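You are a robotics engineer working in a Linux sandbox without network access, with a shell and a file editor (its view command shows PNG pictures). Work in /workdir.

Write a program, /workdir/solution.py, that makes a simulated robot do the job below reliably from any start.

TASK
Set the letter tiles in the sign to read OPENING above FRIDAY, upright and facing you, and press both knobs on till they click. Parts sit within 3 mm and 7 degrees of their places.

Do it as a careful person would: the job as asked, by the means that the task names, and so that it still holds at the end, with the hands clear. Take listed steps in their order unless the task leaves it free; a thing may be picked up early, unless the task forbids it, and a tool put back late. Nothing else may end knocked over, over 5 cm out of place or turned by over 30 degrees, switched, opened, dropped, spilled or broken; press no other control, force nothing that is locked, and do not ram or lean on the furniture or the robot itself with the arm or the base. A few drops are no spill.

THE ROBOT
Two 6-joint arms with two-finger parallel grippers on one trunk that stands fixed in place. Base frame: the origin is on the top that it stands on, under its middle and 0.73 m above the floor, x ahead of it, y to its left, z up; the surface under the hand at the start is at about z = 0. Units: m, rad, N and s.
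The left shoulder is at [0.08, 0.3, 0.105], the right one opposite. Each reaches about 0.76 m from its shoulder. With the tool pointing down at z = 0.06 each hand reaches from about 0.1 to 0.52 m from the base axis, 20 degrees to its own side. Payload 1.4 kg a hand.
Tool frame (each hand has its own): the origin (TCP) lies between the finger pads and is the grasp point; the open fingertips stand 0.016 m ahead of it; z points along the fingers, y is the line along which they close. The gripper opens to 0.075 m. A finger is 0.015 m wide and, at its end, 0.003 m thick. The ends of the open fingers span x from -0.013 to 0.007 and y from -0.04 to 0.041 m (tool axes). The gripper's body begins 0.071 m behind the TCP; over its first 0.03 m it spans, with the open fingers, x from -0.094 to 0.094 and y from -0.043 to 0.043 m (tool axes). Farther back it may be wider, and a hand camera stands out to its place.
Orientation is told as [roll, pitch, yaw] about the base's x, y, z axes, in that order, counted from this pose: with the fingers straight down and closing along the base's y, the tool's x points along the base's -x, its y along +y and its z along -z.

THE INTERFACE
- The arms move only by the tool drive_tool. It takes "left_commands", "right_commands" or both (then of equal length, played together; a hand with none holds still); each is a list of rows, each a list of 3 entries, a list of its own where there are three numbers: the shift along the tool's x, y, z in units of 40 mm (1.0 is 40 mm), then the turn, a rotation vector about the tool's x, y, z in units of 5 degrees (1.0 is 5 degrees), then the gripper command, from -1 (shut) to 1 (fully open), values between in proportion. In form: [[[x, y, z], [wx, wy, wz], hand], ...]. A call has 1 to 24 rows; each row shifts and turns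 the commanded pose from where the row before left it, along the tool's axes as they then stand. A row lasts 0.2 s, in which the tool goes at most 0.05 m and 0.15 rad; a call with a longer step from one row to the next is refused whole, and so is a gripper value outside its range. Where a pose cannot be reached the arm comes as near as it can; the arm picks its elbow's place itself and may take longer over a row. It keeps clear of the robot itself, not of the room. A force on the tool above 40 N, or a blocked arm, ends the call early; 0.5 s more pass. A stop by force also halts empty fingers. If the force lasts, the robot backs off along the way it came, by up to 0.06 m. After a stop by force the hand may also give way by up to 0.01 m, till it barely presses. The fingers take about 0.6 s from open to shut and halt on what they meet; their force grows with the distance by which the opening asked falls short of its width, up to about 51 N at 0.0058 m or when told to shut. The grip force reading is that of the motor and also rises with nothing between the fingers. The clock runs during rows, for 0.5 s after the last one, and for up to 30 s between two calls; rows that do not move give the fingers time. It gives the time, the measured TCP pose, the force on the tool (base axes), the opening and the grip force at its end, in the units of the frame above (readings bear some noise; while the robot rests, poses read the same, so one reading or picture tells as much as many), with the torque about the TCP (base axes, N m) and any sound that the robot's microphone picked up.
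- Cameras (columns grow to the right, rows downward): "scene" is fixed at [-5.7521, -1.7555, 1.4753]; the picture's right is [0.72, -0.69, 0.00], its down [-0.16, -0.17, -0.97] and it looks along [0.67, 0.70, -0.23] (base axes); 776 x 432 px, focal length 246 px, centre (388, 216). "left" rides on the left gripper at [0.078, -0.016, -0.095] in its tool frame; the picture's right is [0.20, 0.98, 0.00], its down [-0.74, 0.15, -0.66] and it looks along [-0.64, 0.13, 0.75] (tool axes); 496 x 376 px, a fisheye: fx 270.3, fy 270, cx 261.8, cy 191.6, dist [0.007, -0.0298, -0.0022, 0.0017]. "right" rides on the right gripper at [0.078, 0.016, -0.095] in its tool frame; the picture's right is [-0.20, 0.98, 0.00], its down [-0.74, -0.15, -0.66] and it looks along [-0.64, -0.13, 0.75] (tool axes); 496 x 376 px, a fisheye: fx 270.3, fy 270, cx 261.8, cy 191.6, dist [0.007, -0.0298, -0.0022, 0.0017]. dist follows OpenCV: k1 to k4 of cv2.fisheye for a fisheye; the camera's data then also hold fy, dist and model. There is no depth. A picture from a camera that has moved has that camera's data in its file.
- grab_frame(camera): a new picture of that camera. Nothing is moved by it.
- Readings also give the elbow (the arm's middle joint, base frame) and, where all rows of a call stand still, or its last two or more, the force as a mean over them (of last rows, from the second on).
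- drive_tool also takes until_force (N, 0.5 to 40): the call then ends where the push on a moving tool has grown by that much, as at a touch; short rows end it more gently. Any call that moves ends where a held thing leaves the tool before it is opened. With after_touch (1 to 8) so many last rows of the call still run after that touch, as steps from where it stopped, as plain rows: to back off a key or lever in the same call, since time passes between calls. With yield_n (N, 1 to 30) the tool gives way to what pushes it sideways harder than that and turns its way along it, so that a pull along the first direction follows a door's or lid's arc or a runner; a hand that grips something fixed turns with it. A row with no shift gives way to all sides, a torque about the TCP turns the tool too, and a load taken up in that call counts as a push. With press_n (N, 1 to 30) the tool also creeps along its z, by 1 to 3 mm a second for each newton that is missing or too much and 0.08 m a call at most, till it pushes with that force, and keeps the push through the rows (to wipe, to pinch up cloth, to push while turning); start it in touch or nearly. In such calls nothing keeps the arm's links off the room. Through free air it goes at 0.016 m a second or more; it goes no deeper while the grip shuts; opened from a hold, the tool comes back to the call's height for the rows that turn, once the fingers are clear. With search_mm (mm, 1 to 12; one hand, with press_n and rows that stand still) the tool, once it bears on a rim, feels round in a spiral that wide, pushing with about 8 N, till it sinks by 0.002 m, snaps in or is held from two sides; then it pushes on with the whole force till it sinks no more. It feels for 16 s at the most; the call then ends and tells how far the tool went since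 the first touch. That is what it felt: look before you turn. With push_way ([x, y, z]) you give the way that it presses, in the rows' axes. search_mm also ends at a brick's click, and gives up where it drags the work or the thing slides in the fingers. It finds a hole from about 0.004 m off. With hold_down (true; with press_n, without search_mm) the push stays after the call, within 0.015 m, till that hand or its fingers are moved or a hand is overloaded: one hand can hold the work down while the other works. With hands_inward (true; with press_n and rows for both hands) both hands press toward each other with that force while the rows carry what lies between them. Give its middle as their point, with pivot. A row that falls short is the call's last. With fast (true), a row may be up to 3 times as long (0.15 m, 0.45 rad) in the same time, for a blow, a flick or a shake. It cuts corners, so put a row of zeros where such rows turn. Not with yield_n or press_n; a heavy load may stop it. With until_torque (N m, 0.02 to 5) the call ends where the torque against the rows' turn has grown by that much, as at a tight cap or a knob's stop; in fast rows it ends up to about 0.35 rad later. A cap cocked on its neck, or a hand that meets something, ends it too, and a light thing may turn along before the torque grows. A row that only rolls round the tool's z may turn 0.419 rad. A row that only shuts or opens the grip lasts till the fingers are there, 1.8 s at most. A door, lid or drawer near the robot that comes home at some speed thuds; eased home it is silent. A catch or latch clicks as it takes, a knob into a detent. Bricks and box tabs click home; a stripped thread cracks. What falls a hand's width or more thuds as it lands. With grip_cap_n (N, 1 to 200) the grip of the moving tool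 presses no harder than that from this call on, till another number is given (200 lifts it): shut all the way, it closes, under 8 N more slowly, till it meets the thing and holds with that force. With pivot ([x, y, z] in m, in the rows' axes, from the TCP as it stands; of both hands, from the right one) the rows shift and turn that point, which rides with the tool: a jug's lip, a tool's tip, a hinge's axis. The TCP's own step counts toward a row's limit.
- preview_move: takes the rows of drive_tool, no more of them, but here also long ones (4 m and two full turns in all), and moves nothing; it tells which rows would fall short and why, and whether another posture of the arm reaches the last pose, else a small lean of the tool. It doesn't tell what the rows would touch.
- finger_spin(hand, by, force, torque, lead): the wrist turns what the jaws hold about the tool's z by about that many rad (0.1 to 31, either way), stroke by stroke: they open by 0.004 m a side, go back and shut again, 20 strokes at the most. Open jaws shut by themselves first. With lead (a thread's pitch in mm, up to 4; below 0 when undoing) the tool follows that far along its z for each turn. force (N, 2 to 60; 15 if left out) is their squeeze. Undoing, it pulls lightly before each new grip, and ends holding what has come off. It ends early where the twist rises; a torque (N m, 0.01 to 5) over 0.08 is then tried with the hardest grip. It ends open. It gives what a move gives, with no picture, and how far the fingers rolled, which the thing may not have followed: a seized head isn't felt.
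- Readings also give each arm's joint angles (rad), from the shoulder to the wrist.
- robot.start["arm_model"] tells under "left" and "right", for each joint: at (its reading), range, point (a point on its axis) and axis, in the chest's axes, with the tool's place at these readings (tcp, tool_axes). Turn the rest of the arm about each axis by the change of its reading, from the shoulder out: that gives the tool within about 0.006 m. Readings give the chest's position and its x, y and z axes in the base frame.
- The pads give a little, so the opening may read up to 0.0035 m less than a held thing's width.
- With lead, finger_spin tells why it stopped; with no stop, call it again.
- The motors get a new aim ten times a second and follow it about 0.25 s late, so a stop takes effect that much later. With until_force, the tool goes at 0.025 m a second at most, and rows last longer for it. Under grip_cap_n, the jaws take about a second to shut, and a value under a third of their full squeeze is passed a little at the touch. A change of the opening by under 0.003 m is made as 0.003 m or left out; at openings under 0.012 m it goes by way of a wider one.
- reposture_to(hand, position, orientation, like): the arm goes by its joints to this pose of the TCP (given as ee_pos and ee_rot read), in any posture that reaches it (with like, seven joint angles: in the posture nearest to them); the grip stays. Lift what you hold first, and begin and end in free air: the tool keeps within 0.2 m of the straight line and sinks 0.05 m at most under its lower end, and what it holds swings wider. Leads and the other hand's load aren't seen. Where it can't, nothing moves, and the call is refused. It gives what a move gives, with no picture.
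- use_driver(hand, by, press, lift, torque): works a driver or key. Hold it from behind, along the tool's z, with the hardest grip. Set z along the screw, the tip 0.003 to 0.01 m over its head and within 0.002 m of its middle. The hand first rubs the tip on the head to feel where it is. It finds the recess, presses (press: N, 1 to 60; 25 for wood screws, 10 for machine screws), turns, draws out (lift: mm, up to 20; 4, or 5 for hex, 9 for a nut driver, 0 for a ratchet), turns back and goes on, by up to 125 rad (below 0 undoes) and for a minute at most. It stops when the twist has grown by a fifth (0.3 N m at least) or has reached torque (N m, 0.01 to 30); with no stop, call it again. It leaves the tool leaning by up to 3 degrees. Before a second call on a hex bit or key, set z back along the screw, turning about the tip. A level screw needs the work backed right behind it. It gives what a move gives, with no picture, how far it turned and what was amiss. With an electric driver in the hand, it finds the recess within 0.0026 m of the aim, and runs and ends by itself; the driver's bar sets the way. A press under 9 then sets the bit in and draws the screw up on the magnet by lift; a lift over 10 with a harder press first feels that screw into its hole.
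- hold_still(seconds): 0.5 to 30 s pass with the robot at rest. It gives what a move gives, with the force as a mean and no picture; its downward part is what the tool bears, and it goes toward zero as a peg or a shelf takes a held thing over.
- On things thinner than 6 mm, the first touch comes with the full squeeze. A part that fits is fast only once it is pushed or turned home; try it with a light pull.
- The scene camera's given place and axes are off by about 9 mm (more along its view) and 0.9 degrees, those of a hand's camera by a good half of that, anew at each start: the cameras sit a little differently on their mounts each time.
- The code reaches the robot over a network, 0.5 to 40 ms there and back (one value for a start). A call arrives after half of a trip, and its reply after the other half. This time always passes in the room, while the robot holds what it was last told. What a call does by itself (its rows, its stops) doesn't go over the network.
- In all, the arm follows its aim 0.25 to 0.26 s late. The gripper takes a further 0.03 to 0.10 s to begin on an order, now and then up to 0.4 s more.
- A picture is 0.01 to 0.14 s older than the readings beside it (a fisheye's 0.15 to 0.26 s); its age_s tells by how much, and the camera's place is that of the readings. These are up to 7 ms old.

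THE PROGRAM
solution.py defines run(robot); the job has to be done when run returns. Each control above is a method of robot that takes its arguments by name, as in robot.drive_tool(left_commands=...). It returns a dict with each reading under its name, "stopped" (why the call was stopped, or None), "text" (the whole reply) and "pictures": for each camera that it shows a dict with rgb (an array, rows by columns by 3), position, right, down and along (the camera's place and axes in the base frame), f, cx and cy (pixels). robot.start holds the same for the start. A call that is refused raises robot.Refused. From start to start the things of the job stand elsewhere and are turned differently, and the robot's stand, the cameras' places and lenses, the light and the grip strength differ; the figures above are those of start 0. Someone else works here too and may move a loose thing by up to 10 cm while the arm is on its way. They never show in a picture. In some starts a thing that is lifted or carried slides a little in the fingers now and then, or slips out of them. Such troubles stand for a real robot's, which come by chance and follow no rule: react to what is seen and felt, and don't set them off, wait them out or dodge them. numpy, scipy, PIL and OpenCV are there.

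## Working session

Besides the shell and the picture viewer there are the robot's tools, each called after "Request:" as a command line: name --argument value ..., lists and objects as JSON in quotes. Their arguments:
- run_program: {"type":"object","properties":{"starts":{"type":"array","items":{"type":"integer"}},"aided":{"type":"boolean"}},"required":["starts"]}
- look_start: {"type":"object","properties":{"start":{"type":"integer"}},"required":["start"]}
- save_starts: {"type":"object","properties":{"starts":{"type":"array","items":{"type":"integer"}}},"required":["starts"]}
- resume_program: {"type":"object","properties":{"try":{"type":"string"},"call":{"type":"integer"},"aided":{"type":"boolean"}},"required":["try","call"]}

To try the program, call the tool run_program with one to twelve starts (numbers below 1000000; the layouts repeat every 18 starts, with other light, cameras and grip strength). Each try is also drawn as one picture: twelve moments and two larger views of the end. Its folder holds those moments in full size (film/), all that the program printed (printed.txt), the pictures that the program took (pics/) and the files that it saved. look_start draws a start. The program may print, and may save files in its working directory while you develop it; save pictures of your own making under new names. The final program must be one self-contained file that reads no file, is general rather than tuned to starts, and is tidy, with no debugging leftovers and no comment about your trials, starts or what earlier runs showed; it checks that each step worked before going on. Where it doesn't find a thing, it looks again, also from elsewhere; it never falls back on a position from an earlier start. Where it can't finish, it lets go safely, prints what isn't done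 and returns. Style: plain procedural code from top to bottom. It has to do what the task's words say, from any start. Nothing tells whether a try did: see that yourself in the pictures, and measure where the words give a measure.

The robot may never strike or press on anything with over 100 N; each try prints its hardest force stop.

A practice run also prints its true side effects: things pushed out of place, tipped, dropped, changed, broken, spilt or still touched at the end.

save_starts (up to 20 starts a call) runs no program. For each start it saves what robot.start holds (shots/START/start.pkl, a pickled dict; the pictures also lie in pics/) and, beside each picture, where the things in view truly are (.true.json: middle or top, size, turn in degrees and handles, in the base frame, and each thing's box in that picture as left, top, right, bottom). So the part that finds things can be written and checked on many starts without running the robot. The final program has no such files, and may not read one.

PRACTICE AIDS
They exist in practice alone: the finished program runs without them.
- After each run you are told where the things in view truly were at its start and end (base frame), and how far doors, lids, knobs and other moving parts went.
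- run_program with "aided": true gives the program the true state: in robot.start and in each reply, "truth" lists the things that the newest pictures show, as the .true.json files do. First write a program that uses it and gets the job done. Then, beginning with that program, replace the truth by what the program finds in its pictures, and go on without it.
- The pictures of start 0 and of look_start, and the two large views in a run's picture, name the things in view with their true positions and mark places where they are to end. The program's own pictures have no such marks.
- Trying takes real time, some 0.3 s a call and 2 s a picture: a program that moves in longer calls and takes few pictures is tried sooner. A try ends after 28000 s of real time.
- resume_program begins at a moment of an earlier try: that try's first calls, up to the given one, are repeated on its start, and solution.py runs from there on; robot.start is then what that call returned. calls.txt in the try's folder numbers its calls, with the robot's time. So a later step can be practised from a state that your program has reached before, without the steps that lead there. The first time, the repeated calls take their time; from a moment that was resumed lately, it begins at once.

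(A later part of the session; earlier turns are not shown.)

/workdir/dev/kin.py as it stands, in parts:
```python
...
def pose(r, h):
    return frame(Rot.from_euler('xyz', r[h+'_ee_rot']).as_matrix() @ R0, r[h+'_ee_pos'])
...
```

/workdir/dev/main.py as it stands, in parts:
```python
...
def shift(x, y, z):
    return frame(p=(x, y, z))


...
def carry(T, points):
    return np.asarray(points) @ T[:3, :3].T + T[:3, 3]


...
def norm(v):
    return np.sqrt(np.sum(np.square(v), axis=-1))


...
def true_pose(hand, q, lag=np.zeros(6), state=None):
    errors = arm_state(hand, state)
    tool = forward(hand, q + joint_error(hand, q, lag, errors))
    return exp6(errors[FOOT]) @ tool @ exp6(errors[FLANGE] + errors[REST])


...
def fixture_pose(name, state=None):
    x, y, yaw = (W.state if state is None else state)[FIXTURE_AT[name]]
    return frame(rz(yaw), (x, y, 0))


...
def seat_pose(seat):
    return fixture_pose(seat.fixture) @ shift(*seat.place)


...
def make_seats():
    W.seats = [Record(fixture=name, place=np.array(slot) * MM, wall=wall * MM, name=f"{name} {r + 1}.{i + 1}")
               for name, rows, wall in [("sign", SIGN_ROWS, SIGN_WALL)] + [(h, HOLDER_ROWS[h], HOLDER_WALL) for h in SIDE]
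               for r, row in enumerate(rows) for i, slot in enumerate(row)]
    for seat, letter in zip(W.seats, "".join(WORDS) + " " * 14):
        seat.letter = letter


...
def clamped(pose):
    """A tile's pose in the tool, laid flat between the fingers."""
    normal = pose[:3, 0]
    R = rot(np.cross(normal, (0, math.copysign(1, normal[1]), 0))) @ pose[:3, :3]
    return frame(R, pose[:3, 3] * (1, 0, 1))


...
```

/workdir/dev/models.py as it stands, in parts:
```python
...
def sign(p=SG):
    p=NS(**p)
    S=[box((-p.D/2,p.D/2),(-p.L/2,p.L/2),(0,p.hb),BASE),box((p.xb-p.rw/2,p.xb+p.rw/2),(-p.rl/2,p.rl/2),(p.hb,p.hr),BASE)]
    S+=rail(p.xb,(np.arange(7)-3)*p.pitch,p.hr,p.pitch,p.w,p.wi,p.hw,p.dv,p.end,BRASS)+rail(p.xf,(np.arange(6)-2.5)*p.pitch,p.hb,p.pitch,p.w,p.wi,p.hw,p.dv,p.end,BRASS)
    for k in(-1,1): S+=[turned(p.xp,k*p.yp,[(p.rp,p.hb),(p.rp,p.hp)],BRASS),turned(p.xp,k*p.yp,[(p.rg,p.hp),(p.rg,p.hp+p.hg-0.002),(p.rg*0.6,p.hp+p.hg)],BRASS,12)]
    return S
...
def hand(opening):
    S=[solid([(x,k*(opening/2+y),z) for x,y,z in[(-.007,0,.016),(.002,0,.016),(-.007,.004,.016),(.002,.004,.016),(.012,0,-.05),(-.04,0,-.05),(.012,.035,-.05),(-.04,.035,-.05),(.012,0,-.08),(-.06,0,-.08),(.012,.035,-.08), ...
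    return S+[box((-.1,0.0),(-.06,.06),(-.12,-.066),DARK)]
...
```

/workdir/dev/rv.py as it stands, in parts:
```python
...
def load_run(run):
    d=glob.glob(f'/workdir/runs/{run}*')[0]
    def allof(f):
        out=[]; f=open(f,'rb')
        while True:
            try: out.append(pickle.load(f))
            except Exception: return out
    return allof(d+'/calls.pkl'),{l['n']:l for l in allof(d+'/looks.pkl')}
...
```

```bash
cd /workdir/dev; cat > t20.py <<'E'
from rv import *
np.set_printoptions(precision=1,floatmode='fixed',sign=' ')
def truth_sign(looks):
    for l in looks.values():
        for t in l['truth'] or []:
            if t['name'] in('sign','sign base','letter sign'): return t
SY={0:-.2,8:-.2,9:-.2,12:-.2,13:-.2,10:-.15,6:.2,15:.2,1:0,14:0,16:0,17:0}
def sign_true(run):
    L=int(run.split('start')[1])%18
    return np.array([0.21 if L==12 else 0.31,SY.get(L,-0.1),0])
if __name__=='__main__':
  for run in sys.argv[1:]:
    calls,looks=load_run(run); rows=[]; key=None
    print(run,{t['name']:(t['centre'],t['size'],t.get('foot_top_z')) for l in looks.values() for t in l['truth'] or [] if 'letter' not in t['name'] and 'knob' not in t['name'] and 'holder' not in t['name']})
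    def flush():
        if rows:
            r=np.array(rows); print(key,len(r),'at',r[-1,3:6],'err',np.median(r[:,:3],0),'sd',r[:,:3].std(0),'yaw',np.median(r[:,6]).round(1))
    for n in sorted(looks):
        l=looks[n]; hp=[p for p in l['parts'] if p[2]==l['hand']]
        if not hp:
            flush(); rows=[]; continue
        W.state=l['state']; P=inv(fixture_pose('sign'))@true_pose(l['hand'],l['q'],l['lag'])@hp[0][4]; c=carry(P,(0,0,0.033))
        ts=[t for t in l['truth'] or [] if t['name']==f'letter {hp[0][0][-1].lower()} tile']
        if not ts or abs(c[0])>0.045 or abs(c[1])>0.17 or c[2]>0.125: continue
        t=min(ts,key=lambda t:norm(np.array(t['centre'])-sign_true(run)-c))
        if not rows: key=(n,hp[0][0],l['hand'],'way',int(np.sign(hp[0][4][1,0])))
        rows.append(np.r_[(c-(np.array(t['centre'])-sign_true(run)))/MM,c/MM,np.degrees(np.arctan2(P[1,0],P[0,0]))-t['yaw']-90])
    flush()
E
python3 t20.py 014_start37 014_start52 014_start46 014_start48 | cut -c1-220
```

```text
014_start37 {'sign drawing': ([0.63, 0.266, 0.133], [0.42, 0.193, 0.265], [0.0, 0.265])}
(53, 'tile I', 'left', 'way', 1) 10 at [-30.0  25.5  44.5] err [ 0.2  2.2 -1.7] sd [ 0.9  0.4  0.5] yaw -0.2
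(97, 'tile P', 'right', 'way', -1) 2 at [ 30.3  99.4  89.5] err [-0.7 -0.3  0.6] sd [ 0.0  0.7  0.1] yaw 0.1
(140, 'tile A', 'left', 'way', 1) 2 at [-30.2 -72.2  44.8] err [-0.3  2.5 -0.8] sd [ 0.1  0.8  0.6] yaw -0.1
(162, 'tile F', 'right', 'way', -1) 3 at [-29.9 123.2  44.4] err [ 0.1 -0.4 -0.3] sd [ 0.5  0.4  0.1] yaw 0.3
(213, 'tile N', 'left', 'way', 1) 2 at [ 30.1   1.3  89.4] err [-0.5  2.7  0.2] sd [ 0.6  0.4  0.2] yaw -0.2
(236, 'tile E', 'right', 'way', -1) 2 at [ 29.5  49.1  90.1] err [-0.3 -0.1  1.2] sd [ 0.2  0.2  0.1] yaw 0.0
(283, 'tile D', 'left', 'way', 1) 4 at [-30.2 -24.9  45.0] err [ 0.5  0.9 -1.0] sd [ 0.6  0.5  0.4] yaw -0.5
(331, 'tile G', 'left', 'way', 1) 3 at [-29.5  77.9  46.3] err [ 0.5  2.2 -0.2] sd [ 0.5  0.9  0.8] yaw -0.3
(350, 'tile G', 'right', 'way', -1) 34 at [  29.4 -149.1  104.2] err [-0.6 -2.8 -0.5] sd [ 0.6  0.6  0.4] yaw -0.1
014_start52 {'sign drawing': ([0.607, 0.346, 0.133], [0.42, 0.193, 0.265], [0.0, 0.265])}
(57, 'tile P', 'right', 'way', -1) 3 at [  30.8  100.0   89.9] err [ 0.1  0.0 -0.1] sd [ 0.3  0.4  0.1] yaw 0.2
(80, 'tile F', 'right', 'way', -1) 4 at [-29.1 125.8  48.0] err [ 0.0  0.1 -0.1] sd [ 0.5  0.5  0.2] yaw 0.1
(106, 'tile E', 'right', 'way', -1) 2 at [ 30.0  49.7  89.8] err [-0.0 -0.9 -0.3] sd [ 0.0  0.6  0.1] yaw -0.0
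(131, 'tile N', 'left', 'way', 1) 33 at [  30.7    0.4  105.3] err [ 0.3  2.6 -0.7] sd [ 0.4  0.5  0.3] yaw -0.2
014_start46 {'sign drawing': ([0.602, 0.206, 0.133], [0.42, 0.193, 0.265], [0.0, 0.265])}
(53, 'tile I', 'left', 'way', 1) 3 at [-29.8  26.0  44.0] err [ 0.1  0.3 -1.5] sd [ 0.1  0.9  0.6] yaw -0.2
(75, 'tile P', 'right', 'way', 1) 6 at [-29.8 -78.0  45.2] err [ 0.3 -3.0 -0.2] sd [ 0.6  0.4  0.3] yaw -0.0
(106, 'tile P', 'right', 'way', -1) 6 at [  30.6  100.1   89.0] err [ 0.1 -0.2 -0.9] sd [ 0.6  0.5  0.3] yaw 0.2
(144, 'tile F', 'right', 'way', 1) 3 at [-28.9 -75.1  53.6] err [ 1.1 -1.1  0.1] sd [ 0.3  0.7  1.3] yaw -0.0
(162, 'tile F', 'right', 'way', -1) 4 at [-29.1 127.9  45.9] err [-0.1 -2.1 -6.1] sd [ 0.3  3.6  3.6] yaw 0.1
(188, 'tile N', 'right', 'way', 1) 3 at [  31.7 -100.4   89.0] err [ 0.5 -0.4  0.6] sd [ 0.8  0.5  0.6] yaw -0.1
(208, 'tile E', 'right', 'way', 1) 4 at [-28.5 -75.7  43.8] err [ 0.9 -0.7 -1.2] sd [ 0.8  0.2  0.3] yaw 0.2
(229, 'tile E', 'right', 'way', -1) 4 at [ 31.0  50.8  88.8] err [ 0.2  0.3 -0.2] sd [ 0.6  0.3  0.3] yaw 0.4
(256, 'tile Y', 'right', 'way', 1) 3 at [ -29.3 -126.5   45.5] err [ 0.7 -1.4 -0.4] sd [ 1.0  0.3  0.4] yaw 0.2
(278, 'tile I', 'right', 'way', 1) 3 at [ 30.5 -50.8  88.6] err [ 0.5 -0.8 -0.6] sd [ 0.3  0.2  0.2] yaw 0.1
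(332, 'tile N', 'right', 'way', -1) 2 at [ 29.8   2.1  88.3] err [-0.8  2.2 -0.6] sd [ 0.7  0.9  0.1] yaw 0.4
(373, 'tile D', 'right', 'way', -1) 3 at [-29.3 -25.6  45.2] err [-0.3 -0.6 -0.0] sd [ 0.3  0.5  0.3] yaw 0.4
(419, 'tile R', 'left', 'way', 1) 4 at [-30.4  74.8  44.2] err [ 0.4  0.6 -1.1] sd [ 0.3  0.4  0.3] yaw -0.2
(477, 'tile A', 'right', 'way', -1) 2 at [-29.7 -75.7  45.9] err [-1.0 -1.8 -0.1] sd [ 1.3  0.1  0.0] yaw 0.1
(500, 'tile O', 'left', 'way', 1) 9 at [  30.3  151.4   87.1] err [ 0.6  2.2 -0.9] sd [ 0.6  0.8  0.5] yaw 0.2
(544, 'tile G', 'right', 'way', -1) 33 at [  30.2 -150.2  105.3] err [-0.3 -2.6 -0.4] sd [ 0.4  0.4  0.3] yaw 0.1
014_start48 {}
(55, 'tile P', 'right', 'way', 1) 4 at [ 30.0 -49.8  91.3] err [-0.1  1.0  1.3] sd [ 0.9  0.4  0.7] yaw -0.0
(84, 'tile P', 'right', 'way', -1) 18 at [ 29.0  99.7  92.8] err [ 0.0 -1.6  4.7] sd [ 0.2  0.6  1.6] yaw 0.0
(195, 'tile F', 'right', 'way', 1) 5 at [  30.9 -149.3   89.0] err [ 1.1  0.7  1.2] sd [ 0.1  0.4  0.6] yaw -0.1
(230, 'tile F', 'right', 'way', -1) 4 at [-29.3 126.0  44.8] err [ 0.4 -0.6 -1.0] sd [ 0.2  0.5  0.7] yaw -0.0
(257, 'tile E', 'right', 'way', 1) 4 at [ 30.2 -49.7  89.7] err [ 0.0  0.1  0.7] sd [ 0.7  0.3  0.3] yaw 0.0
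(285, 'tile E', 'right', 'way', -1) 3 at [ 30.1  49.6  87.5] err [ 0.5  0.1 -1.5] sd [ 0.4  0.5  0.4] yaw -0.1
(311, 'tile N', 'right', 'way', 1) 31 at [ 31.6 -99.3 106.8] err [ 1.3  0.5 -1.2] sd [ 0.8  0.4  0.7] yaw 0.4
```

```bash
cd /workdir/dev; cat > t21.py <<'E'
from t20 import *
def hops_of(run):
    calls,looks=load_run(run); ns=sorted(looks); H=[]; make_seats(); seats={s.name:s for s in W.seats}
    for i,n in enumerate(ns):
        l=looks[n]; k=[j for j,p in enumerate(l['parts']) if p[2]==l['hand']]
        if not k: continue
        k=k[0]; before=looks[ns[i-1]]
        if before['parts'][k][2]=='seated':
            W.state=before['state']; p=before['parts'][k]; S=seat_pose(seats[p[3]]); T=true_pose(l['hand'],l['q'],l['lag'])
            H.append(Record(run=run,k=k,name=p[0],hand=l['hand'],pre=ns[i-2:i],post=n,source=p[3],g0=clamped(inv(T)@S),g1=clamped(inv(T)@S@shift(0,p[4][1,3],0)),looks=[]))
        else: H[-1].looks.append(n)
    return calls,looks,H
def err(run,l,name,pose,tool=None):
    P=inv(fixture_pose('sign'))@(true_pose(l['hand'],l['q'],l['lag']) if tool is None else tool)@pose; c=carry(P,(0,0,0.033))
    ts=[t for t in l['truth'] or [] if t['name']==f'letter {name[-1].lower()} tile']
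    if not ts or abs(c[0])>0.045 or abs(c[1])>0.17 or c[2]>0.175: return None
    t=min(ts,key=lambda t:norm(np.array(t['centre'])-sign_true(run)-c))
    e=(c-(np.array(t['centre'])-sign_true(run)))/MM; e[1]*=np.sign(P[1,:3]@pose[0,:3])
    return np.r_[e,t.get('tilt',0)-math.degrees(math.acos(min(1,P[2,2])))]
RUNS14=[f'014_start{s}' for s in (36,37,38,39,41,42,44,45,46,48,51,52)]
if __name__=='__main__':
  for run in RUNS14:
    calls,looks,H=hops_of(run); out=[]; A=[]
    for h in H:
        E=[]
        for n in h.looks[:3]:
            W.state=looks[n]['state']; e=[err(run,looks[n],h.name,g) for g in (h.g0,h.g1,looks[n]['parts'][h.k][4])]
            if e[0] is not None: E.append(e)
        if E:
            e=np.mean(E,0); A.append(e)
            if np.abs(e[0]).max()>2.6: out.append(f'{h.post}{h.hand[0]} {h.source} {e[0]}')
    A=np.array(A); print(run,'med',*[np.median(A[:,j,:3],0) for j in range(3)],'sd',*[A[:,j,:3].std(0) for j in range(3)]); print('    ',*out)
E
python3 t21.py | cut -c1-300
```

```text
014_start36 med [-0.0  0.3 -0.4] [-0.0  0.1 -0.4] [-0.1  0.5 -1.0] sd [ 0.3  1.3  1.5] [ 0.3  1.3  1.5] [ 0.3  1.1  0.8]
     50r left 2.3 [ 0.1 -1.2  4.0 -0.7] 151r right 1.4 [ 0.8 -2.9 -2.5  0.0]
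014_start37 med [-0.1  0.2 -0.1] [-0.1  0.2 -0.1] [-0.1  2.1 -0.3] sd [ 0.4  1.4  0.8] [ 0.4  1.6  0.8] [ 0.4  1.1  0.8]
     208l left 1.4 [-0.0  3.2  0.3  0.3]
014_start38 med [ 0.0  0.0  0.4] [ 0.0  0.2  0.4] [-0.0  0.6 -0.0] sd [ 0.5  1.5  1.1] [ 0.5  1.6  1.1] [ 0.5  1.4  1.0]
     407l left 1.4 [ 0.4  2.6  1.4 -0.2]
014_start39 med [ 0.0  1.3  0.3] [ 0.0  1.2  0.3] [ 0.0  1.6 -0.1] sd [ 0.4  0.9  1.1] [ 0.4  0.9  1.1] [ 0.3  0.7  0.8]
     436l left 2.3 [-0.6  3.5  2.0 -0.2]
014_start41 med [ 0.1 -0.4  0.5] [ 0.1 -0.3  0.5] [ 0.1  0.2 -0.6] sd [ 0.4  1.9  3.0] [ 0.4  1.9  3.0] [ 0.3  1.5  2.0]
     53r right 1.2 [ 0.8 -2.3  3.4 -0.1] 238r right 2.1 [ 0.4 -3.0  8.8 -0.6] 407l left 1.2 [-0.4  1.7  3.6  0.5] 436l left 1.1 [ 0.4  1.0  5.2 -2.4] 460l left 1.4 [-0.2  2.7  1.3  0.0] 490l left 2.2 [-0.2  2.8  1.0 -0.3] 661l left 2.1 [-0.1  1.2  3.6 -0.8] 696l left 2.3 [-0.3  3.4  6.8 -1.1]
014_start42 med [-0.1 -0.4 -0.1] [-0.1 -0.1 -0.1] [-0.2  0.6 -0.3] sd [ 0.3  1.3  0.4] [ 0.3  1.2  0.4] [ 0.3  1.1  0.4]
     112l left 1.3 [-0.3 -2.9 -0.6 -0.0]
014_start44 med [ 0.3 -0.4  0.0] [ 0.3 -0.5  0.0] [ 0.2  0.1 -1.0] sd [ 0.5  0.7  2.1] [ 0.5  0.8  2.1] [ 0.5  0.8  1.1]
     71r sign 2.4 [-0.2 -0.3  6.2 -0.4]
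014_start45 med [ 0.1  0.3 -0.3] [ 0.1  0.5 -0.3] [ 0.2  0.1 -0.8] sd [ 0.5  1.6  1.0] [ 0.5  1.6  1.0] [ 0.5  1.4  0.9]
     54r left 2.3 [ 0.2 -1.7 -2.6  0.3] 198r left 1.2 [ 0.1  0.3 -2.7 -0.2]
014_start46 med [ 0.1 -0.3  0.1] [ 0.1 -0.1  0.1] [ 0.0  0.1 -0.6] sd [ 0.4  1.8  2.0] [ 0.4  1.6  2.0] [ 0.4  1.5  1.2]
     72r right 1.2 [ 0.1 -3.4 -0.0  0.0] 162r sign 2.5 [-0.2  2.4 -6.8 -9.7] 326r left 1.4 [-0.5 -3.4 -0.2  0.2]
014_start48 med [ 0.3 -1.4  1.5] [ 0.3 -1.6  1.5] [ 0.3  0.4  0.6] sd [ 0.5  1.1  2.3] [ 0.5  1.1  2.4] [ 0.5  0.6  2.3]
     50r right 1.2 [-0.7 -2.7  2.8 -1.4] 84r sign 1.5 [ 0.3 -1.2  6.2 -0.3]
014_start51 med [-0.1  0.2 -0.2] [-0.1  0.2 -0.2] [-0.2  1.0 -0.6] sd [ 0.5  1.5  1.3] [ 0.5  1.3  1.3] [ 0.5  1.1  1.4]
     118l left 1.3 [ 0.4 -3.0  0.3  0.2] 177l left 1.2 [-0.3 -3.4  4.0  0.5]
014_start52 med [ 0.4 -0.2  0.9] [ 0.4 -0.2  0.9] [ 0.4  0.5  0.1] sd [ 0.3  2.0  1.1] [ 0.3  2.0  1.1] [ 0.3  1.2  0.4]
     124l left 1.2 [ 1.0  3.7  3.2  2.3]
```

```bash
cd /workdir; ls; ls src dev; wc -l src/*.py; cat dev/build.py; cat dev/harness.py
```

```text
dev
pics
runs
shots
solution.py
src
start0
v
dev:
__pycache__
ba0.py
ba1.py
ba2.py
both.sh
build.py
cams.pkl
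check.py
data.py
eng.py
err1.py
feat0.py
harness.py
kin.py
lib0.py
main.py
models.py
mont.py
off.py
rv.py
t1.py
t10.py
t11.py
t12.py
t13.py
t14.py
t15.py
t16.py
t17.py
t18.py
t19.py
t2.py
t20.py
t21.py
t3.py
t4.py
t5.py
t6.py
t7.py
t8.py
t9.py
vis0.py

src:
p1_base.py
p2_shapes.py
p3_vision.py
p4_filter.py
p5_find.py
p6_room.py
p7_move.py
p7s_survey.py
p8_plan.py
p9_tiles.py
pz_run.py
  166 src/p1_base.py
  103 src/p2_shapes.py
  186 src/p3_vision.py
  136 src/p4_filter.py
  116 src/p5_find.py
  114 src/p6_room.py
  325 src/p7_move.py
  138 src/p7s_survey.py
  110 src/p8_plan.py
  159 src/p9_tiles.py
   25 src/pz_run.py
 1578 total
import glob,sys,types
def build():
    src=''.join(open(f).read() for f in sorted(glob.glob('/workdir/src/p*.py'))).rstrip('\n')+'\n'
    open('/workdir/dev/main.py','w').write(src)
if __name__=='__main__': build()
"""Runs dev/main.py with logging."""
import sys,pickle,time,traceback,copy,importlib
sys.path.insert(0,'/workdir/dev')
import numpy as np, cv2
import main
np.set_printoptions(suppress=True,precision=1,linewidth=200,floatmode='fixed')
def fmt(a):
    if isinstance(a,(float,np.floating)): return f'{a:.2f}'
    if isinstance(a,(list,np.ndarray)): return '['+' '.join(f'{v:.1f}' if abs(np.asarray(a)).max()>1.0 else f'{v:.2f}' for v in np.ravel(a))+']'
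    return str(a)
class Wrap:
    def __init__(s,robot):
        s.r=robot; s.start=robot.start; s.Refused=robot.Refused; s.n=0; s.f=open('calls.pkl','wb'); s.truth=None
        pickle.dump(('start',{},{k:v for k,v in robot.start.items() if k!='pictures'}),s.f)
    def __getattr__(s,name):
        def call(**k):
            s.n+=1; t0=time.time()
            try: r=getattr(s.r,name)(**k)
            except s.Refused as e:
                pickle.dump((name,k,('refused',str(e))),s.f); main.note('REFUSED',name,str(e)[:300]); raise
            q={a:b for a,b in r.items() if a!='pictures'}; q['real']=time.time()-t0
            if name=='grab_frame':
                q['png']=cv2.imencode('.png',np.asarray(r['pictures'][k['camera']]['rgb']))[1]; s.truth=r.get('truth')
            elif r.get('stopped') or any('out of reach' in a or 'sound' in a or 'heard' in a for a in r): main.note('REPLY',r.get('stopped'),[(a,r[a]) for a in r if 'out of reach' in a or 'sound' in a or 'heard' in a].__repr__())
            pickle.dump((name,k,q),s.f); s.f.flush()
            return r
        return call
def install(robot,job=None):
    log=open('log.txt','w'); looks=open('looks.pkl','wb')
    def note(*a):
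        log.write(f'{robot.n:4d} '+' '.join(map(fmt,a))+'\n'); log.flush()
    main.note=note; main.print=note
    look0=main.look
    def look(hand):
        pic=look0(hand); W=main.W
        pickle.dump(dict(n=robot.n,hand=hand,q=pic.q,lag=pic.lag,opening=pic.opening,state=W.state,cov=W.cov.astype(np.float32),mount=W.mount,found=set(W.found),camera=pic.camera,truth=robot.truth,body={h:W.palette[h].body for h in W.palette},
            fits={k:(v.M,v.good,v.strain,v.count,v.agrees,v.info) for k,v in pic.fits.items() if v},
            parts=[(p.name,p.shape is main.TILE,p.where,getattr(p,'seat',None) and p.seat.name,p.pose.copy()) for p in W.parts]),looks); looks.flush()
        return pic
    main.look=look
    t=time.time()
    try: (job or main.run)(robot)
    except Exception:
        tb=traceback.format_exc(); note(tb); print(tb[-700:])
    print('calls',robot.n,'real',round(time.time()-t),'cpu',round(time.process_time()))
def run(robot,job=None): install(Wrap(robot),job)
```

```bash
cd /workdir; cat src/p1_base.py src/p2_shapes.py src/p3_vision.py
```

```text
"""Set the letter tiles in the sign to read OPENING above FRIDAY and press both knobs on.

The hand cameras find the sign, the holders, the tiles and the knobs by fitting their shapes to the
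pictures. The same fits teach a filter how far each arm is from where it reads. Every pick and
every insertion is aimed by a fresh picture and checked by another.
"""
import itertools
import math
from types import SimpleNamespace as Record

import cv2
import numpy as np
from scipy.ndimage import correlate1d, gaussian_filter, maximum_filter
from scipy.optimize import linear_sum_assignment
from scipy.spatial import ConvexHull

MM, DEG = 0.001, math.pi / 180
WORDS = ("OPENING", "FRIDAY")
SIDE = {"left": 1.0, "right": -1.0}
OTHER = {"left": "right", "right": "left"}
UP = np.array([0.0, 0.0, 1.0])
W = Record()  # all that is known about the robot and the table; run() fills it


class Trouble(Exception):
    """A step did not work; the caller looks again and tries anew."""


# ---------------------------------------------------------------- rigid motions

def rx(a):
    c, s = math.cos(a), math.sin(a)
    return np.array([[1, 0, 0], [0, c, -s], [0, s, c]])


def ry(a):
    c, s = math.cos(a), math.sin(a)
    return np.array([[c, 0, s], [0, 1, 0], [-s, 0, c]])


def rz(a):
    c, s = math.cos(a), math.sin(a)
    return np.array([[c, -s, 0], [s, c, 0], [0, 0, 1]])


def rot(vector):
    return cv2.Rodrigues(np.array(vector, float))[0]


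def rotvec(R):
    axis = np.array([R[2, 1] - R[1, 2], R[0, 2] - R[2, 0], R[1, 0] - R[0, 1]]) / 2
    sine, cosine = norm(axis), (R[0, 0] + R[1, 1] + R[2, 2] - 1) / 2
    if cosine < -0.9:
        return cv2.Rodrigues(np.array(R))[0].ravel()
    return axis * (math.atan2(sine, cosine) / sine if sine > 1e-12 else 1)


def frame(R=np.eye(3), p=(0, 0, 0)):
    T = np.eye(4)
    T[:3, :3], T[:3, 3] = R, p
    return T


def shift(x, y, z):
    return frame(p=(x, y, z))


def inv(T):
    return frame(T[:3, :3].T, -T[:3, :3].T @ T[:3, 3])


def carry(T, points):
    return np.asarray(points) @ T[:3, :3].T + T[:3, 3]


def exp6(v):
    return frame(rot(v[:3]), v[3:6])


def log6(T):
    return np.concatenate([rotvec(T[:3, :3]), T[:3, 3]])


def norm(v):
    return np.sqrt(np.sum(np.square(v), axis=-1))


def unit(v):
    return v / (norm(v)[..., None] + 1e-12)


def wrap(angle):
    return (angle + math.pi) % (2 * math.pi) - math.pi


def spread(turn, move):
    """Covariance of a pose from its standard deviations in degrees and millimetres."""
    return np.diag(np.r_[np.ones(3) * turn * DEG, np.ones(3) * move * MM] ** 2)


# ---------------------------------------------------------------- the arm

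DOWN = np.diag([-1.0, 1.0, -1.0])
UPPER, FORE, WRIST, HAND, ASIDE = 0.264, math.hypot(0.245, 0.06), 0.0741, 0.1661, 0.044
ELBOW_ZERO = math.pi / 2 + math.atan2(0.06, 0.245)
LOWEST = np.array([-2.583, -1.535, 0.035, -1.535, 0.035, -2.059])
HIGHEST = np.array([3.019, 2.059, 3.054, 1.535, 3.106, 2.059])


def foot(hand):
    return np.array([0.06, SIDE[hand] * 0.3, 0.0])


def chain(hand, q):
    """The places of shoulder, elbow and both wrist joints, and the tool's pose."""
    side = SIDE[hand]
    R = rz(-side * q[0])
    rise = ELBOW_ZERO - q[1] - q[2]
    shoulder = foot(hand) + R @ (0.02, 0, 0.105)
    elbow = shoulder + R @ (UPPER * math.sin(q[1]), 0, UPPER * math.cos(q[1]))
    bend = elbow + R @ (FORE * math.cos(rise), 0, FORE * math.sin(rise))
    R = R @ ry(q[1] + q[2] + q[3] - math.pi)
    wrist = bend - WRIST * R[:, 2]
    R = R @ rx(side * (q[4] - math.pi / 2)) @ rz(side * q[5]) @ DOWN
    return (shoulder, elbow, bend, wrist), frame(R, wrist + HAND * R[:, 2] + ASIDE * R[:, 0])


def forward(hand, q):
    return chain(hand, q)[1]


def inverse(hand, T):
    """Joint angles for a tool pose; None where the arm is too short."""
    side = SIDE[hand]
    wrist = T[:3, 3] - HAND * T[:3, 2] - ASIDE * T[:3, 0] - foot(hand)
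    swing = math.atan2(wrist[1], wrist[0])
    R = rz(-swing) @ T[:3, :3] @ DOWN
    pitch = math.atan2(R[0, 2], R[2, 2])
    lean = math.asin(min(1, max(-1, -R[1, 2])))
    out = math.hypot(wrist[0], wrist[1]) - 0.02 + WRIST * math.sin(pitch)
    up = wrist[2] - 0.105 + WRIST * math.cos(pitch)
    span, slope = math.hypot(out, up), math.atan2(up, out)
    if not 0.03 < span < UPPER + FORE - 1e-4:
        return None
    q2 = math.pi / 2 - slope - math.acos((UPPER ** 2 + span ** 2 - FORE ** 2) / (2 * UPPER * span))
    q3 = ELBOW_ZERO - q2 - slope + math.acos((FORE ** 2 + span ** 2 - UPPER ** 2) / (2 * FORE * span))
    return np.array([-side * swing, q2, q3, pitch + math.pi - q2 - q3, side * lean + math.pi / 2,
                     side * math.atan2(R[1, 0], R[1, 1])])


def spare(q):
    """How far the joints are from their limits, and from folding the hand onto the shoulder."""
    if q is None:
        return -1.0
    return min((q - LOWEST).min(), (HIGHEST - q).min(), q[2] - 14 * DEG, q[1] + 55 * DEG)


def tool_pose(p, heading=0.0, pitch=0.0):
    return frame(rz(heading) @ ry(-pitch) @ DOWN, p)


def read_pose(reply, hand):
    roll, pitch, yaw = reply[hand + "_ee_rot"]
    return frame(rz(yaw) @ ry(pitch) @ rx(roll) @ DOWN, reply[hand + "_ee_pos"])


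# ---------------------------------------------------------------- shapes (millimetres)

TABLE, DARK, BASE, BRASS, WOOD, CREAM, BROWN, INK = range(8)
TILE_THICK, TILE_WIDE, TILE_TALL = 9 * MM, 44 * MM, 66 * MM
BALL_RADIUS, COLLAR_END = 12 * MM, 24 * MM


def solid(corners, material):
    """A convex body with its edges and face planes."""
    points = np.array(corners, float) * MM
    hull = ConvexHull(points)
    edges, normals = [], []
    for i, (triangle, beside) in enumerate(zip(hull.simplices, hull.neighbors)):
        for k, j in enumerate(beside):
            if j > i and hull.equations[i, :3] @ hull.equations[j, :3] < 0.9995:
                edges.append(np.delete(triangle, k))
                normals.append(hull.equations[[i, j], :3])
    middle = (points.min(0) + points.max(0)) / 2
    return Record(points=points, edges=np.array(edges), normals=np.array(normals), material=material,
                  planes=np.unique(hull.equations.round(7), axis=0), middle=middle,
                  radius=norm(points - middle).max())


def box(xs, ys, zs, material):
    return solid([(x, y, z) for x in xs for y in ys for z in zs], material)


def turned(x, y, rings, material, sides=16):
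    angles = np.arange(sides) * 2 * math.pi / sides
    return solid([(x + r * math.cos(a), y + r * math.sin(a), z) for r, z in rings for a in angles], material)


def rail(slots, gap, length, outer, wall, end, material):
    """A row of slots: two side walls and the dividers between them."""
    x, _, z = slots[0]
    ys = sorted(slot[1] for slot in slots)
    first, last = ys[0] - length / 2 - end, ys[-1] + length / 2 + end
    walls = [box((x + k * gap / 2, x + k * outer / 2), (first, last), (z, z + wall), material) for k in (-1, 1)]
    spans = zip([first] + [y + length / 2 for y in ys], [y - length / 2 for y in ys] + [last])
    return walls + [box((x - gap / 2, x + gap / 2), span, (z, z + wall), material) for span in spans]


# Slots from left to right, back row first. A thing's x points away from the robot.
SIGN_ROWS = [[(30.4, (3 - i) * 50.1, 54) for i in range(7)], [(-29.7, (2.5 - i) * 50.1, 12) for i in range(6)]]
SIGN_WALL, HOLDER_WALL = 15.6, 11.0
POSTS = [(30.2, 192.4, 104), (30.2, -192.4, 104)]
HOLDER_ROWS = {hand: [[(36, (1.5 - i) * 54, 40) for i in range(4)],
                      [(-34, (1 + side / 2 - i) * 54, 12) for i in range(3)]] for hand, side in SIDE.items()}


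def sign_shape():
    parts = [box((-49.6, 49.6), (-205, 205), (0, 12), BASE), box((17.5, 43.3), (-178, 178), (12, 54), BASE)]
    for row in SIGN_ROWS:
        parts += rail(row, 11.35, 46.4, 18.9, SIGN_WALL, 3.8, BRASS)
    for x, y, z in POSTS:
        parts += [turned(x, y, [(9.5, 12), (9.5, z)], BRASS),
                  turned(x, y, [(3.8, z), (3.8, z + 10), (2.3, z + 12)], BRASS, 10)]
    return parts


def holder_shape(hand):
    parts = [box((-54.5, 54.5), (-110, 110), (0, 12), WOOD), box((22.7, 49.3), (-109.5, 109.5), (12, 40), WOOD)]
    for row in HOLDER_ROWS[hand]:
        parts += rail(row, 13, 47, 19.5, HOLDER_WALL, 3.4, WOOD)
    return parts


def drawing_shape():
    """A leaning sheet with a picture of the finished sign on it."""
    def patch(ys, heights, proud, material):
        return solid([(-96 + z * 184 / 265 - d, y, z) for y in ys for z in heights for d in (0, proud)], material)
    return [solid([(x, y, z) for x, z in ((-96, 0), (96, 0), (88, 265)) for y in (-210, 210)], CREAM),
            patch((-194, 194), (41, 53), 0.3, BASE), patch((-171, 171), (53, 131), 0.3, BASE),
            patch((-142, 142), (61, 119), 0.6, CREAM), patch((-192, -175), (53, 200), 0.3, BRASS),
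            patch((175, 192), (53, 200), 0.3, BRASS)]


def finger_shapes(opening):
    """Both fingers in the tool's frame, from sections of (z, x range, y range)."""
    sections = [(16, (-5.5, 5.9), (0, 2.6)), (-4.5, (-24.3, 4.1), (0.6, 6.9)), (-36.3, (-55.2, 5.3), (3.2, 18.3))]
    return [solid([(x, k * (opening / MM / 2 + y), z) for z, xs, ys in sections[j:j + 2] for x in xs for y in ys], DARK)
            for k in (-1, 1) for j in (0, 1)]


def hand_shape(opening):
    """All of the gripper that its own camera sees."""
    half = opening / MM / 2
    roots = [solid([(x, k * (half + y), z) for z, xs, ys in [(-36.3, (-55.2, 5.3), (3.2, 18.3)), (-57, (-70, 9), (1, 31)),
                                                             (-72, (-70, 9), (1, 31))] for x in xs for y in ys], DARK)
             for k in (-1, 1)]
    return finger_shapes(opening) + roots + [box((-100, 0), (-60, 60), (-120, -64), DARK)]


# A tile's origin is the middle of its bottom, and its letter looks along -x.
# A knob's origin is the middle of its ball, and its collar lies along -z.
TILE = [box((-4.5, 4), (-22, 22), (0, 66), CREAM), box((4, 4.5), (-21.5, 21.5), (0.5, 65.5), BROWN)]
TILE_SHADE = [box((-4.5, 4.5), (-22, 22), (65.8, 66.1), DARK)]  # the top of a tile between the fingers
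KNOB = [turned(0, 0, [(9.5, -24), (9.5, -11.5)], BRASS),
        turned(0, 0, [(12 * math.cos(a * DEG), 12 * math.sin(a * DEG)) for a in range(-80, 81, 20)], BRASS)]
FIXTURES = {"sign": sign_shape(), "left": holder_shape("left"), "right": holder_shape("right"),
            "drawing": drawing_shape(), "carton": [box((-70, 70), (-110, 110), (0, 80), WOOD)]}


# ---------------------------------------------------------------- pictures

# Pictures are turned by half a turn, so that the fingers hang from the top.
FOCAL, CENTRE, SIZE = np.array([270.3, 270.0]), np.array([233.2, 183.4]), (496, 376)
LENS = (0.007, -0.0298, -0.0022, 0.0017)

# How each material looks beside the gripper's body: share, then mean and spread of
# log(red / green), log(green / blue) and log(green).
LOOKS = [
    (TABLE, 1.5, (-0.16, -0.085, 1.25), (0.025, 0.025, 0.22)), (TABLE, 0.5, (-0.135, -0.06, 0.7), (0.03, 0.035, 0.35)),
    (DARK, 1.0, (-0.01, -0.01, 0.15), (0.03, 0.035, 0.22)), (DARK, 0.5, (0.02, 0.05, -0.1), (0.04, 0.045, 0.3)),
    (BASE, 0.6, (0.14, -0.03, 0.55), (0.05, 0.035, 0.28)), (BASE, 0.4, (0.27, 0.1, -0.1), (0.05, 0.055, 0.3)),
    (BRASS, 0.4, (0.35, 0.8, 0.1), (0.08, 0.16, 0.4)), (BRASS, 0.6, (0.17, 0.56, 0.85), (0.07, 0.12, 0.45)),
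    (WOOD, 0.45, (0.25, 0.36, 0.8), (0.035, 0.05, 0.3)), (WOOD, 0.55, (0.17, 0.25, 1.2), (0.035, 0.045, 0.25)),
    (CREAM, 0.7, (0.06, 0.09, 1.35), (0.04, 0.045, 0.28)), (CREAM, 0.4, (-0.01, 0.01, 1.6), (0.03, 0.04, 0.25)),
    (BROWN, 0.5, (0.39, 0.43, 0.5), (0.055, 0.065, 0.25)),
    (INK, 0.4, (0.6, 0.21, 0.15), (0.14, 0.11, 0.3)), (INK, 0.1, (0.32, 0.15, 0.65), (0.07, 0.06, 0.2)),
]
COLOUR_LOW, COLOUR_STEP, COLOUR_BINS = np.array([-0.6, -0.6, 1.7]), np.array([0.025, 0.035, 0.07]), (90, 75, 58)


def lens(angle):
    square = angle * angle
    return 1 + square * (LENS[0] + square * (LENS[1] + square * (LENS[2] + square * LENS[3])))


def project(points):
    off = np.hypot(points[..., 0], points[..., 1]) + 1e-12
    angle = np.minimum(np.arctan2(off, points[..., 2]), 1.5)
    return CENTRE + FOCAL * points[..., :2] * (angle * lens(angle) / off)[..., None]


def rays_of(pixels):
    flat = (pixels - CENTRE) / FOCAL
    angle = off = norm(flat) + 1e-12
    for _ in range(8):
        angle = off / lens(np.minimum(angle, 1.3))
    return np.concatenate([flat * (np.sin(angle) / off)[..., None], np.cos(angle)[..., None]], -1)


def in_view(pixels, margin=4):
    inside = ((pixels > margin) & (pixels < np.array(SIZE) - 1 - margin)).all(-1)
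    return inside & (norm(pixels - CENTRE) < 262)


def sample(image, pixels):
    """The image at an array of pixels (rows, columns, 2); it may have many channels."""
    at = pixels.astype(np.float32)
    if image.ndim == 3 and image.shape[2] > 4:
        return np.concatenate([sample(image[..., :4], at), sample(image[..., 4:], at)], -1)
    return cv2.remap(image, at[..., 0], at[..., 1], cv2.INTER_LINEAR, borderMode=cv2.BORDER_REPLICATE)


def colour_of(rgb):
    logs = np.log(rgb + 6)
    return np.stack([logs[..., 0] - logs[..., 1], logs[..., 1] - logs[..., 2], logs[..., 1]], -1)


def colour_bin(colour):
    bins = np.clip((colour - COLOUR_LOW) / COLOUR_STEP, 0, np.array(COLOUR_BINS) - 1).astype(int)
    return np.ravel_multi_index(np.moveaxis(bins, -1, 0), COLOUR_BINS)


def make_palette(images):
    """A table from colour to the chance of each material, for one camera's cast and exposure."""
    body = np.median([colour_of(cv2.blur(image[12:44, 180:300].astype(np.float32), (5, 5))) for image in images], (0, 1, 2))
    random = np.random.default_rng(0)
    counts = np.zeros((8, np.prod(COLOUR_BINS)))
    for material, share, mean, deviation in LOOKS:
        noise = random.normal(size=(60000, 3)) / np.sqrt(random.chisquare(7, (60000, 1)) / 7)
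        a, b, green = (body + mean + noise * deviation).clip(-3, 8).T
        rgb = (np.exp(np.stack([green + a, green, green - b], -1)) - 6).clip(0, 255)
        counts[material] += share * np.bincount(colour_bin(colour_of(rgb)), minlength=counts.shape[1])
    counts = counts.reshape(8, *COLOUR_BINS)
    counts = (gaussian_filter(counts, (0, 1, 1, 1)) + 0.02 * gaussian_filter(counts, (0, 4, 4, 4))).reshape(8, -1)
    return Record(body=body, chance=(counts / (counts.sum(0) + 1e-3)).T.astype(np.float32))


def develop(pic):
    """Work out which material each pixel shows."""
    rgb = pic.image.astype(np.float32)
    pic.root = np.sqrt(rgb + 4)
    pic.colour = colour_of(cv2.GaussianBlur(rgb, (0, 0), 0.6))
    pic.chance = W.palette[pic.hand].chance[colour_bin(pic.colour)]


def cast(rays, things):
    """Depth, material and index of what each ray meets first; a thing is (solids, pose in the camera)."""
    depth, material, index = np.full(len(rays), np.inf), np.full(len(rays), TABLE), np.full(len(rays), -1)
    for k, (solids, M) in enumerate(things):
        eye, ways = -M[:3, :3].T @ M[:3, 3], rays @ M[:3, :3]
        for part in solids:
            to_middle = part.middle - eye
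            gap = to_middle @ to_middle - part.radius ** 2
            near = np.flatnonzero(ways @ to_middle > math.sqrt(gap)) if gap > 0 else np.arange(len(ways))
            height = -(part.planes[:, :3] @ eye + part.planes[:, 3])
            front = height < 0
            if not len(near) or not front.any():
                continue
            rate = part.planes[:, :3] @ ways[near].T
            enter = (height[front, None] / np.minimum(rate[front], -1e-9)).max(0)
            leave = (height[~front, None] / np.maximum(rate[~front], 1e-9)).min(0)
            hit = (enter < leave) & (enter < depth[near])
            depth[near[hit]], material[near[hit]], index[near[hit]] = enter[hit], part.material, k
    return depth, material, index


def outline(solids, M, others, spacing=3.0):
    """Points on the visible edges of a thing, with their normals in the picture and the materials on both sides."""
    eye = -M[:3, :3].T @ M[:3, 3]
    ends = np.concatenate([part.points[part.edges] for part in solids])
    normals = np.concatenate([part.normals for part in solids])
    facing = np.einsum("ejk,ek->ej", normals, eye - ends[:, 0]) > 0
    sharp = np.einsum("ek,ek->e", normals[:, 0], normals[:, 1]) < 0.6
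    ends = ends[(facing[:, 0] != facing[:, 1]) | (facing[:, 0] & sharp)]
    along = ends[:, 1] - ends[:, 0]
    count = np.ceil(norm(along) * FOCAL[0] / norm(ends.mean(1) - eye) / spacing).astype(int).clip(1, 150)
    edge = np.repeat(np.arange(len(count)), count)
    share = (np.arange(len(edge)) - np.repeat(np.cumsum(count) - count, count) + 0.5) / count[edge]
    points = ends[edge, 0] + along[edge] * share[:, None]
    pixels, distance = project(carry(M, points)), norm(points - eye)
    tangent = project(carry(M, points + 1e-4 * unit(along)[edge])) - pixels
    keep = in_view(pixels) & (norm(tangent) * distance > 2e-5 * FOCAL[0])
    points, pixels, distance, across = points[keep], pixels[keep], distance[keep], unit(tangent[keep, ::-1] * (-1, 1))
    rays = rays_of(np.concatenate([pixels - 1.2 * across, pixels, pixels + 1.2 * across]))
    depth, material, index = (v.reshape(3, -1) for v in cast(rays, [(solids, M)] + others))
    keep = (depth[1] > distance - 0.7 * MM) & (index == 0).any(0) & ~((index > 0) & (depth < distance - 4 * MM)).any(0)
    return Record(points=points[keep], across=across[keep], before=material[0, keep], after=material[2, keep])


def contrast(pic, edges, line):
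    chance, each = sample(pic.chance, line), np.arange(len(line))
    return (chance[each, :, edges.after] - chance[each, :, edges.before]) * in_view(line, 0)


def match(pic, edges, pixels, reach):
    """For each edge point: how far along its normal the picture shows that edge, and how clearly."""
    step = max(0.5, reach / 5)
    steps = np.arange(-round(2.5 * reach / step) - 6, round(2.5 * reach / step) + 7) * step
    line = pixels[:, None] + edges.across[:, None] * steps[None, :, None]
    taps = np.arange(-6, 7)
    kernel = taps * np.exp(-(taps * step / max(1.5, reach / 2)) ** 2 / 2)
    score = correlate1d(contrast(pic, edges, line), kernel / kernel[7:].sum(), axis=1).clip(0, None) / 2
    if reach <= 1.5:
        slope = norm(correlate1d(sample(pic.root, line), [-0.5, -1, -1, 0, 1, 1, 0.5], axis=1)) / 5
        score = slope / (slope + 1) * (0.3 + score)
    score, steps, each = score[:, 6:-6], steps[6:-6], np.arange(len(pixels))
    best = np.argmax(score * np.exp(-(steps / (1.5 * reach)) ** 2 / 2), 1).clip(1, len(steps) - 2)
    for _ in range(2):
        best = (best + np.argmax([score[each, best + k] + 1e-9 * (k == 0) for k in (-1, 0, 1)], 0) - 1).clip(1, len(steps) - 2)
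    left, peak, right = (score[each, best + k] for k in (-1, 0, 1))
    between = ((right - left) / (2 * (2 * peak - left - right) + 1e-6)).clip(-0.5, 0.5)
    return steps[best] + step * between, peak * ((peak >= left) & (peak >= right))


def fit(pic, solids, M, cov, others=(), reach=12, start=np.zeros(6)):
    """Move a thing from its expected pose M in the camera, within cov, till its edges lie on the picture's.

    The result tells the pose, the share of edges that were found (good) and their number (count).
    """
    change, nudges = start, [exp6(1e-5 * axis) for axis in np.eye(6)]
    for width in [r for r in (24, 16, 12, 8, 5, 3, 2, 1.5, 1) if r <= max(reach, 2)]:
        edges = outline(solids, M @ exp6(change), list(others), 3 if width < 8 else 6)
        if len(edges.points) < 10:
            return Record(M=M, change=start, good=0.0, count=0, support=0.0, strain=0.0)
        for _ in range(2):
            now = M @ exp6(change)
            pixels = project(carry(now, edges.points))
            offset, clear = match(pic, edges, pixels, width)
            J = np.stack([((project(carry(now @ nudge, edges.points)) - pixels) * edges.across).sum(1)
                          for nudge in nudges], 1) / 1e-5
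            offset = offset + J @ change
            for _ in range(4):
                weight = (clear / width) ** 2 / (1 + ((offset - J @ change) / (0.7 * width)) ** 2) ** 2
                weight /= max(0.5, (clear ** 2).sum() / 60)
                info = J.T @ (J * weight[:, None])
                pull = np.linalg.solve(np.eye(6) + info @ cov, J.T @ (weight * offset))
                change = cov @ pull
    M = M @ exp6(change)
    line = project(carry(M, edges.points))[:, None] + edges.across[:, None] * np.array([-2.0, 2.0])[:, None]
    found = (np.diff(contrast(pic, edges, line))[:, 0] > 0.5)[edges.before != edges.after]
    return Record(M=M, change=change, pull=pull, info=info, strain=float(pull @ change),
                  support=float(np.mean(clear / (1 + (offset - J @ change) ** 2))),
                  good=float(found.mean()) if len(found) else 0.0, count=len(found))
```

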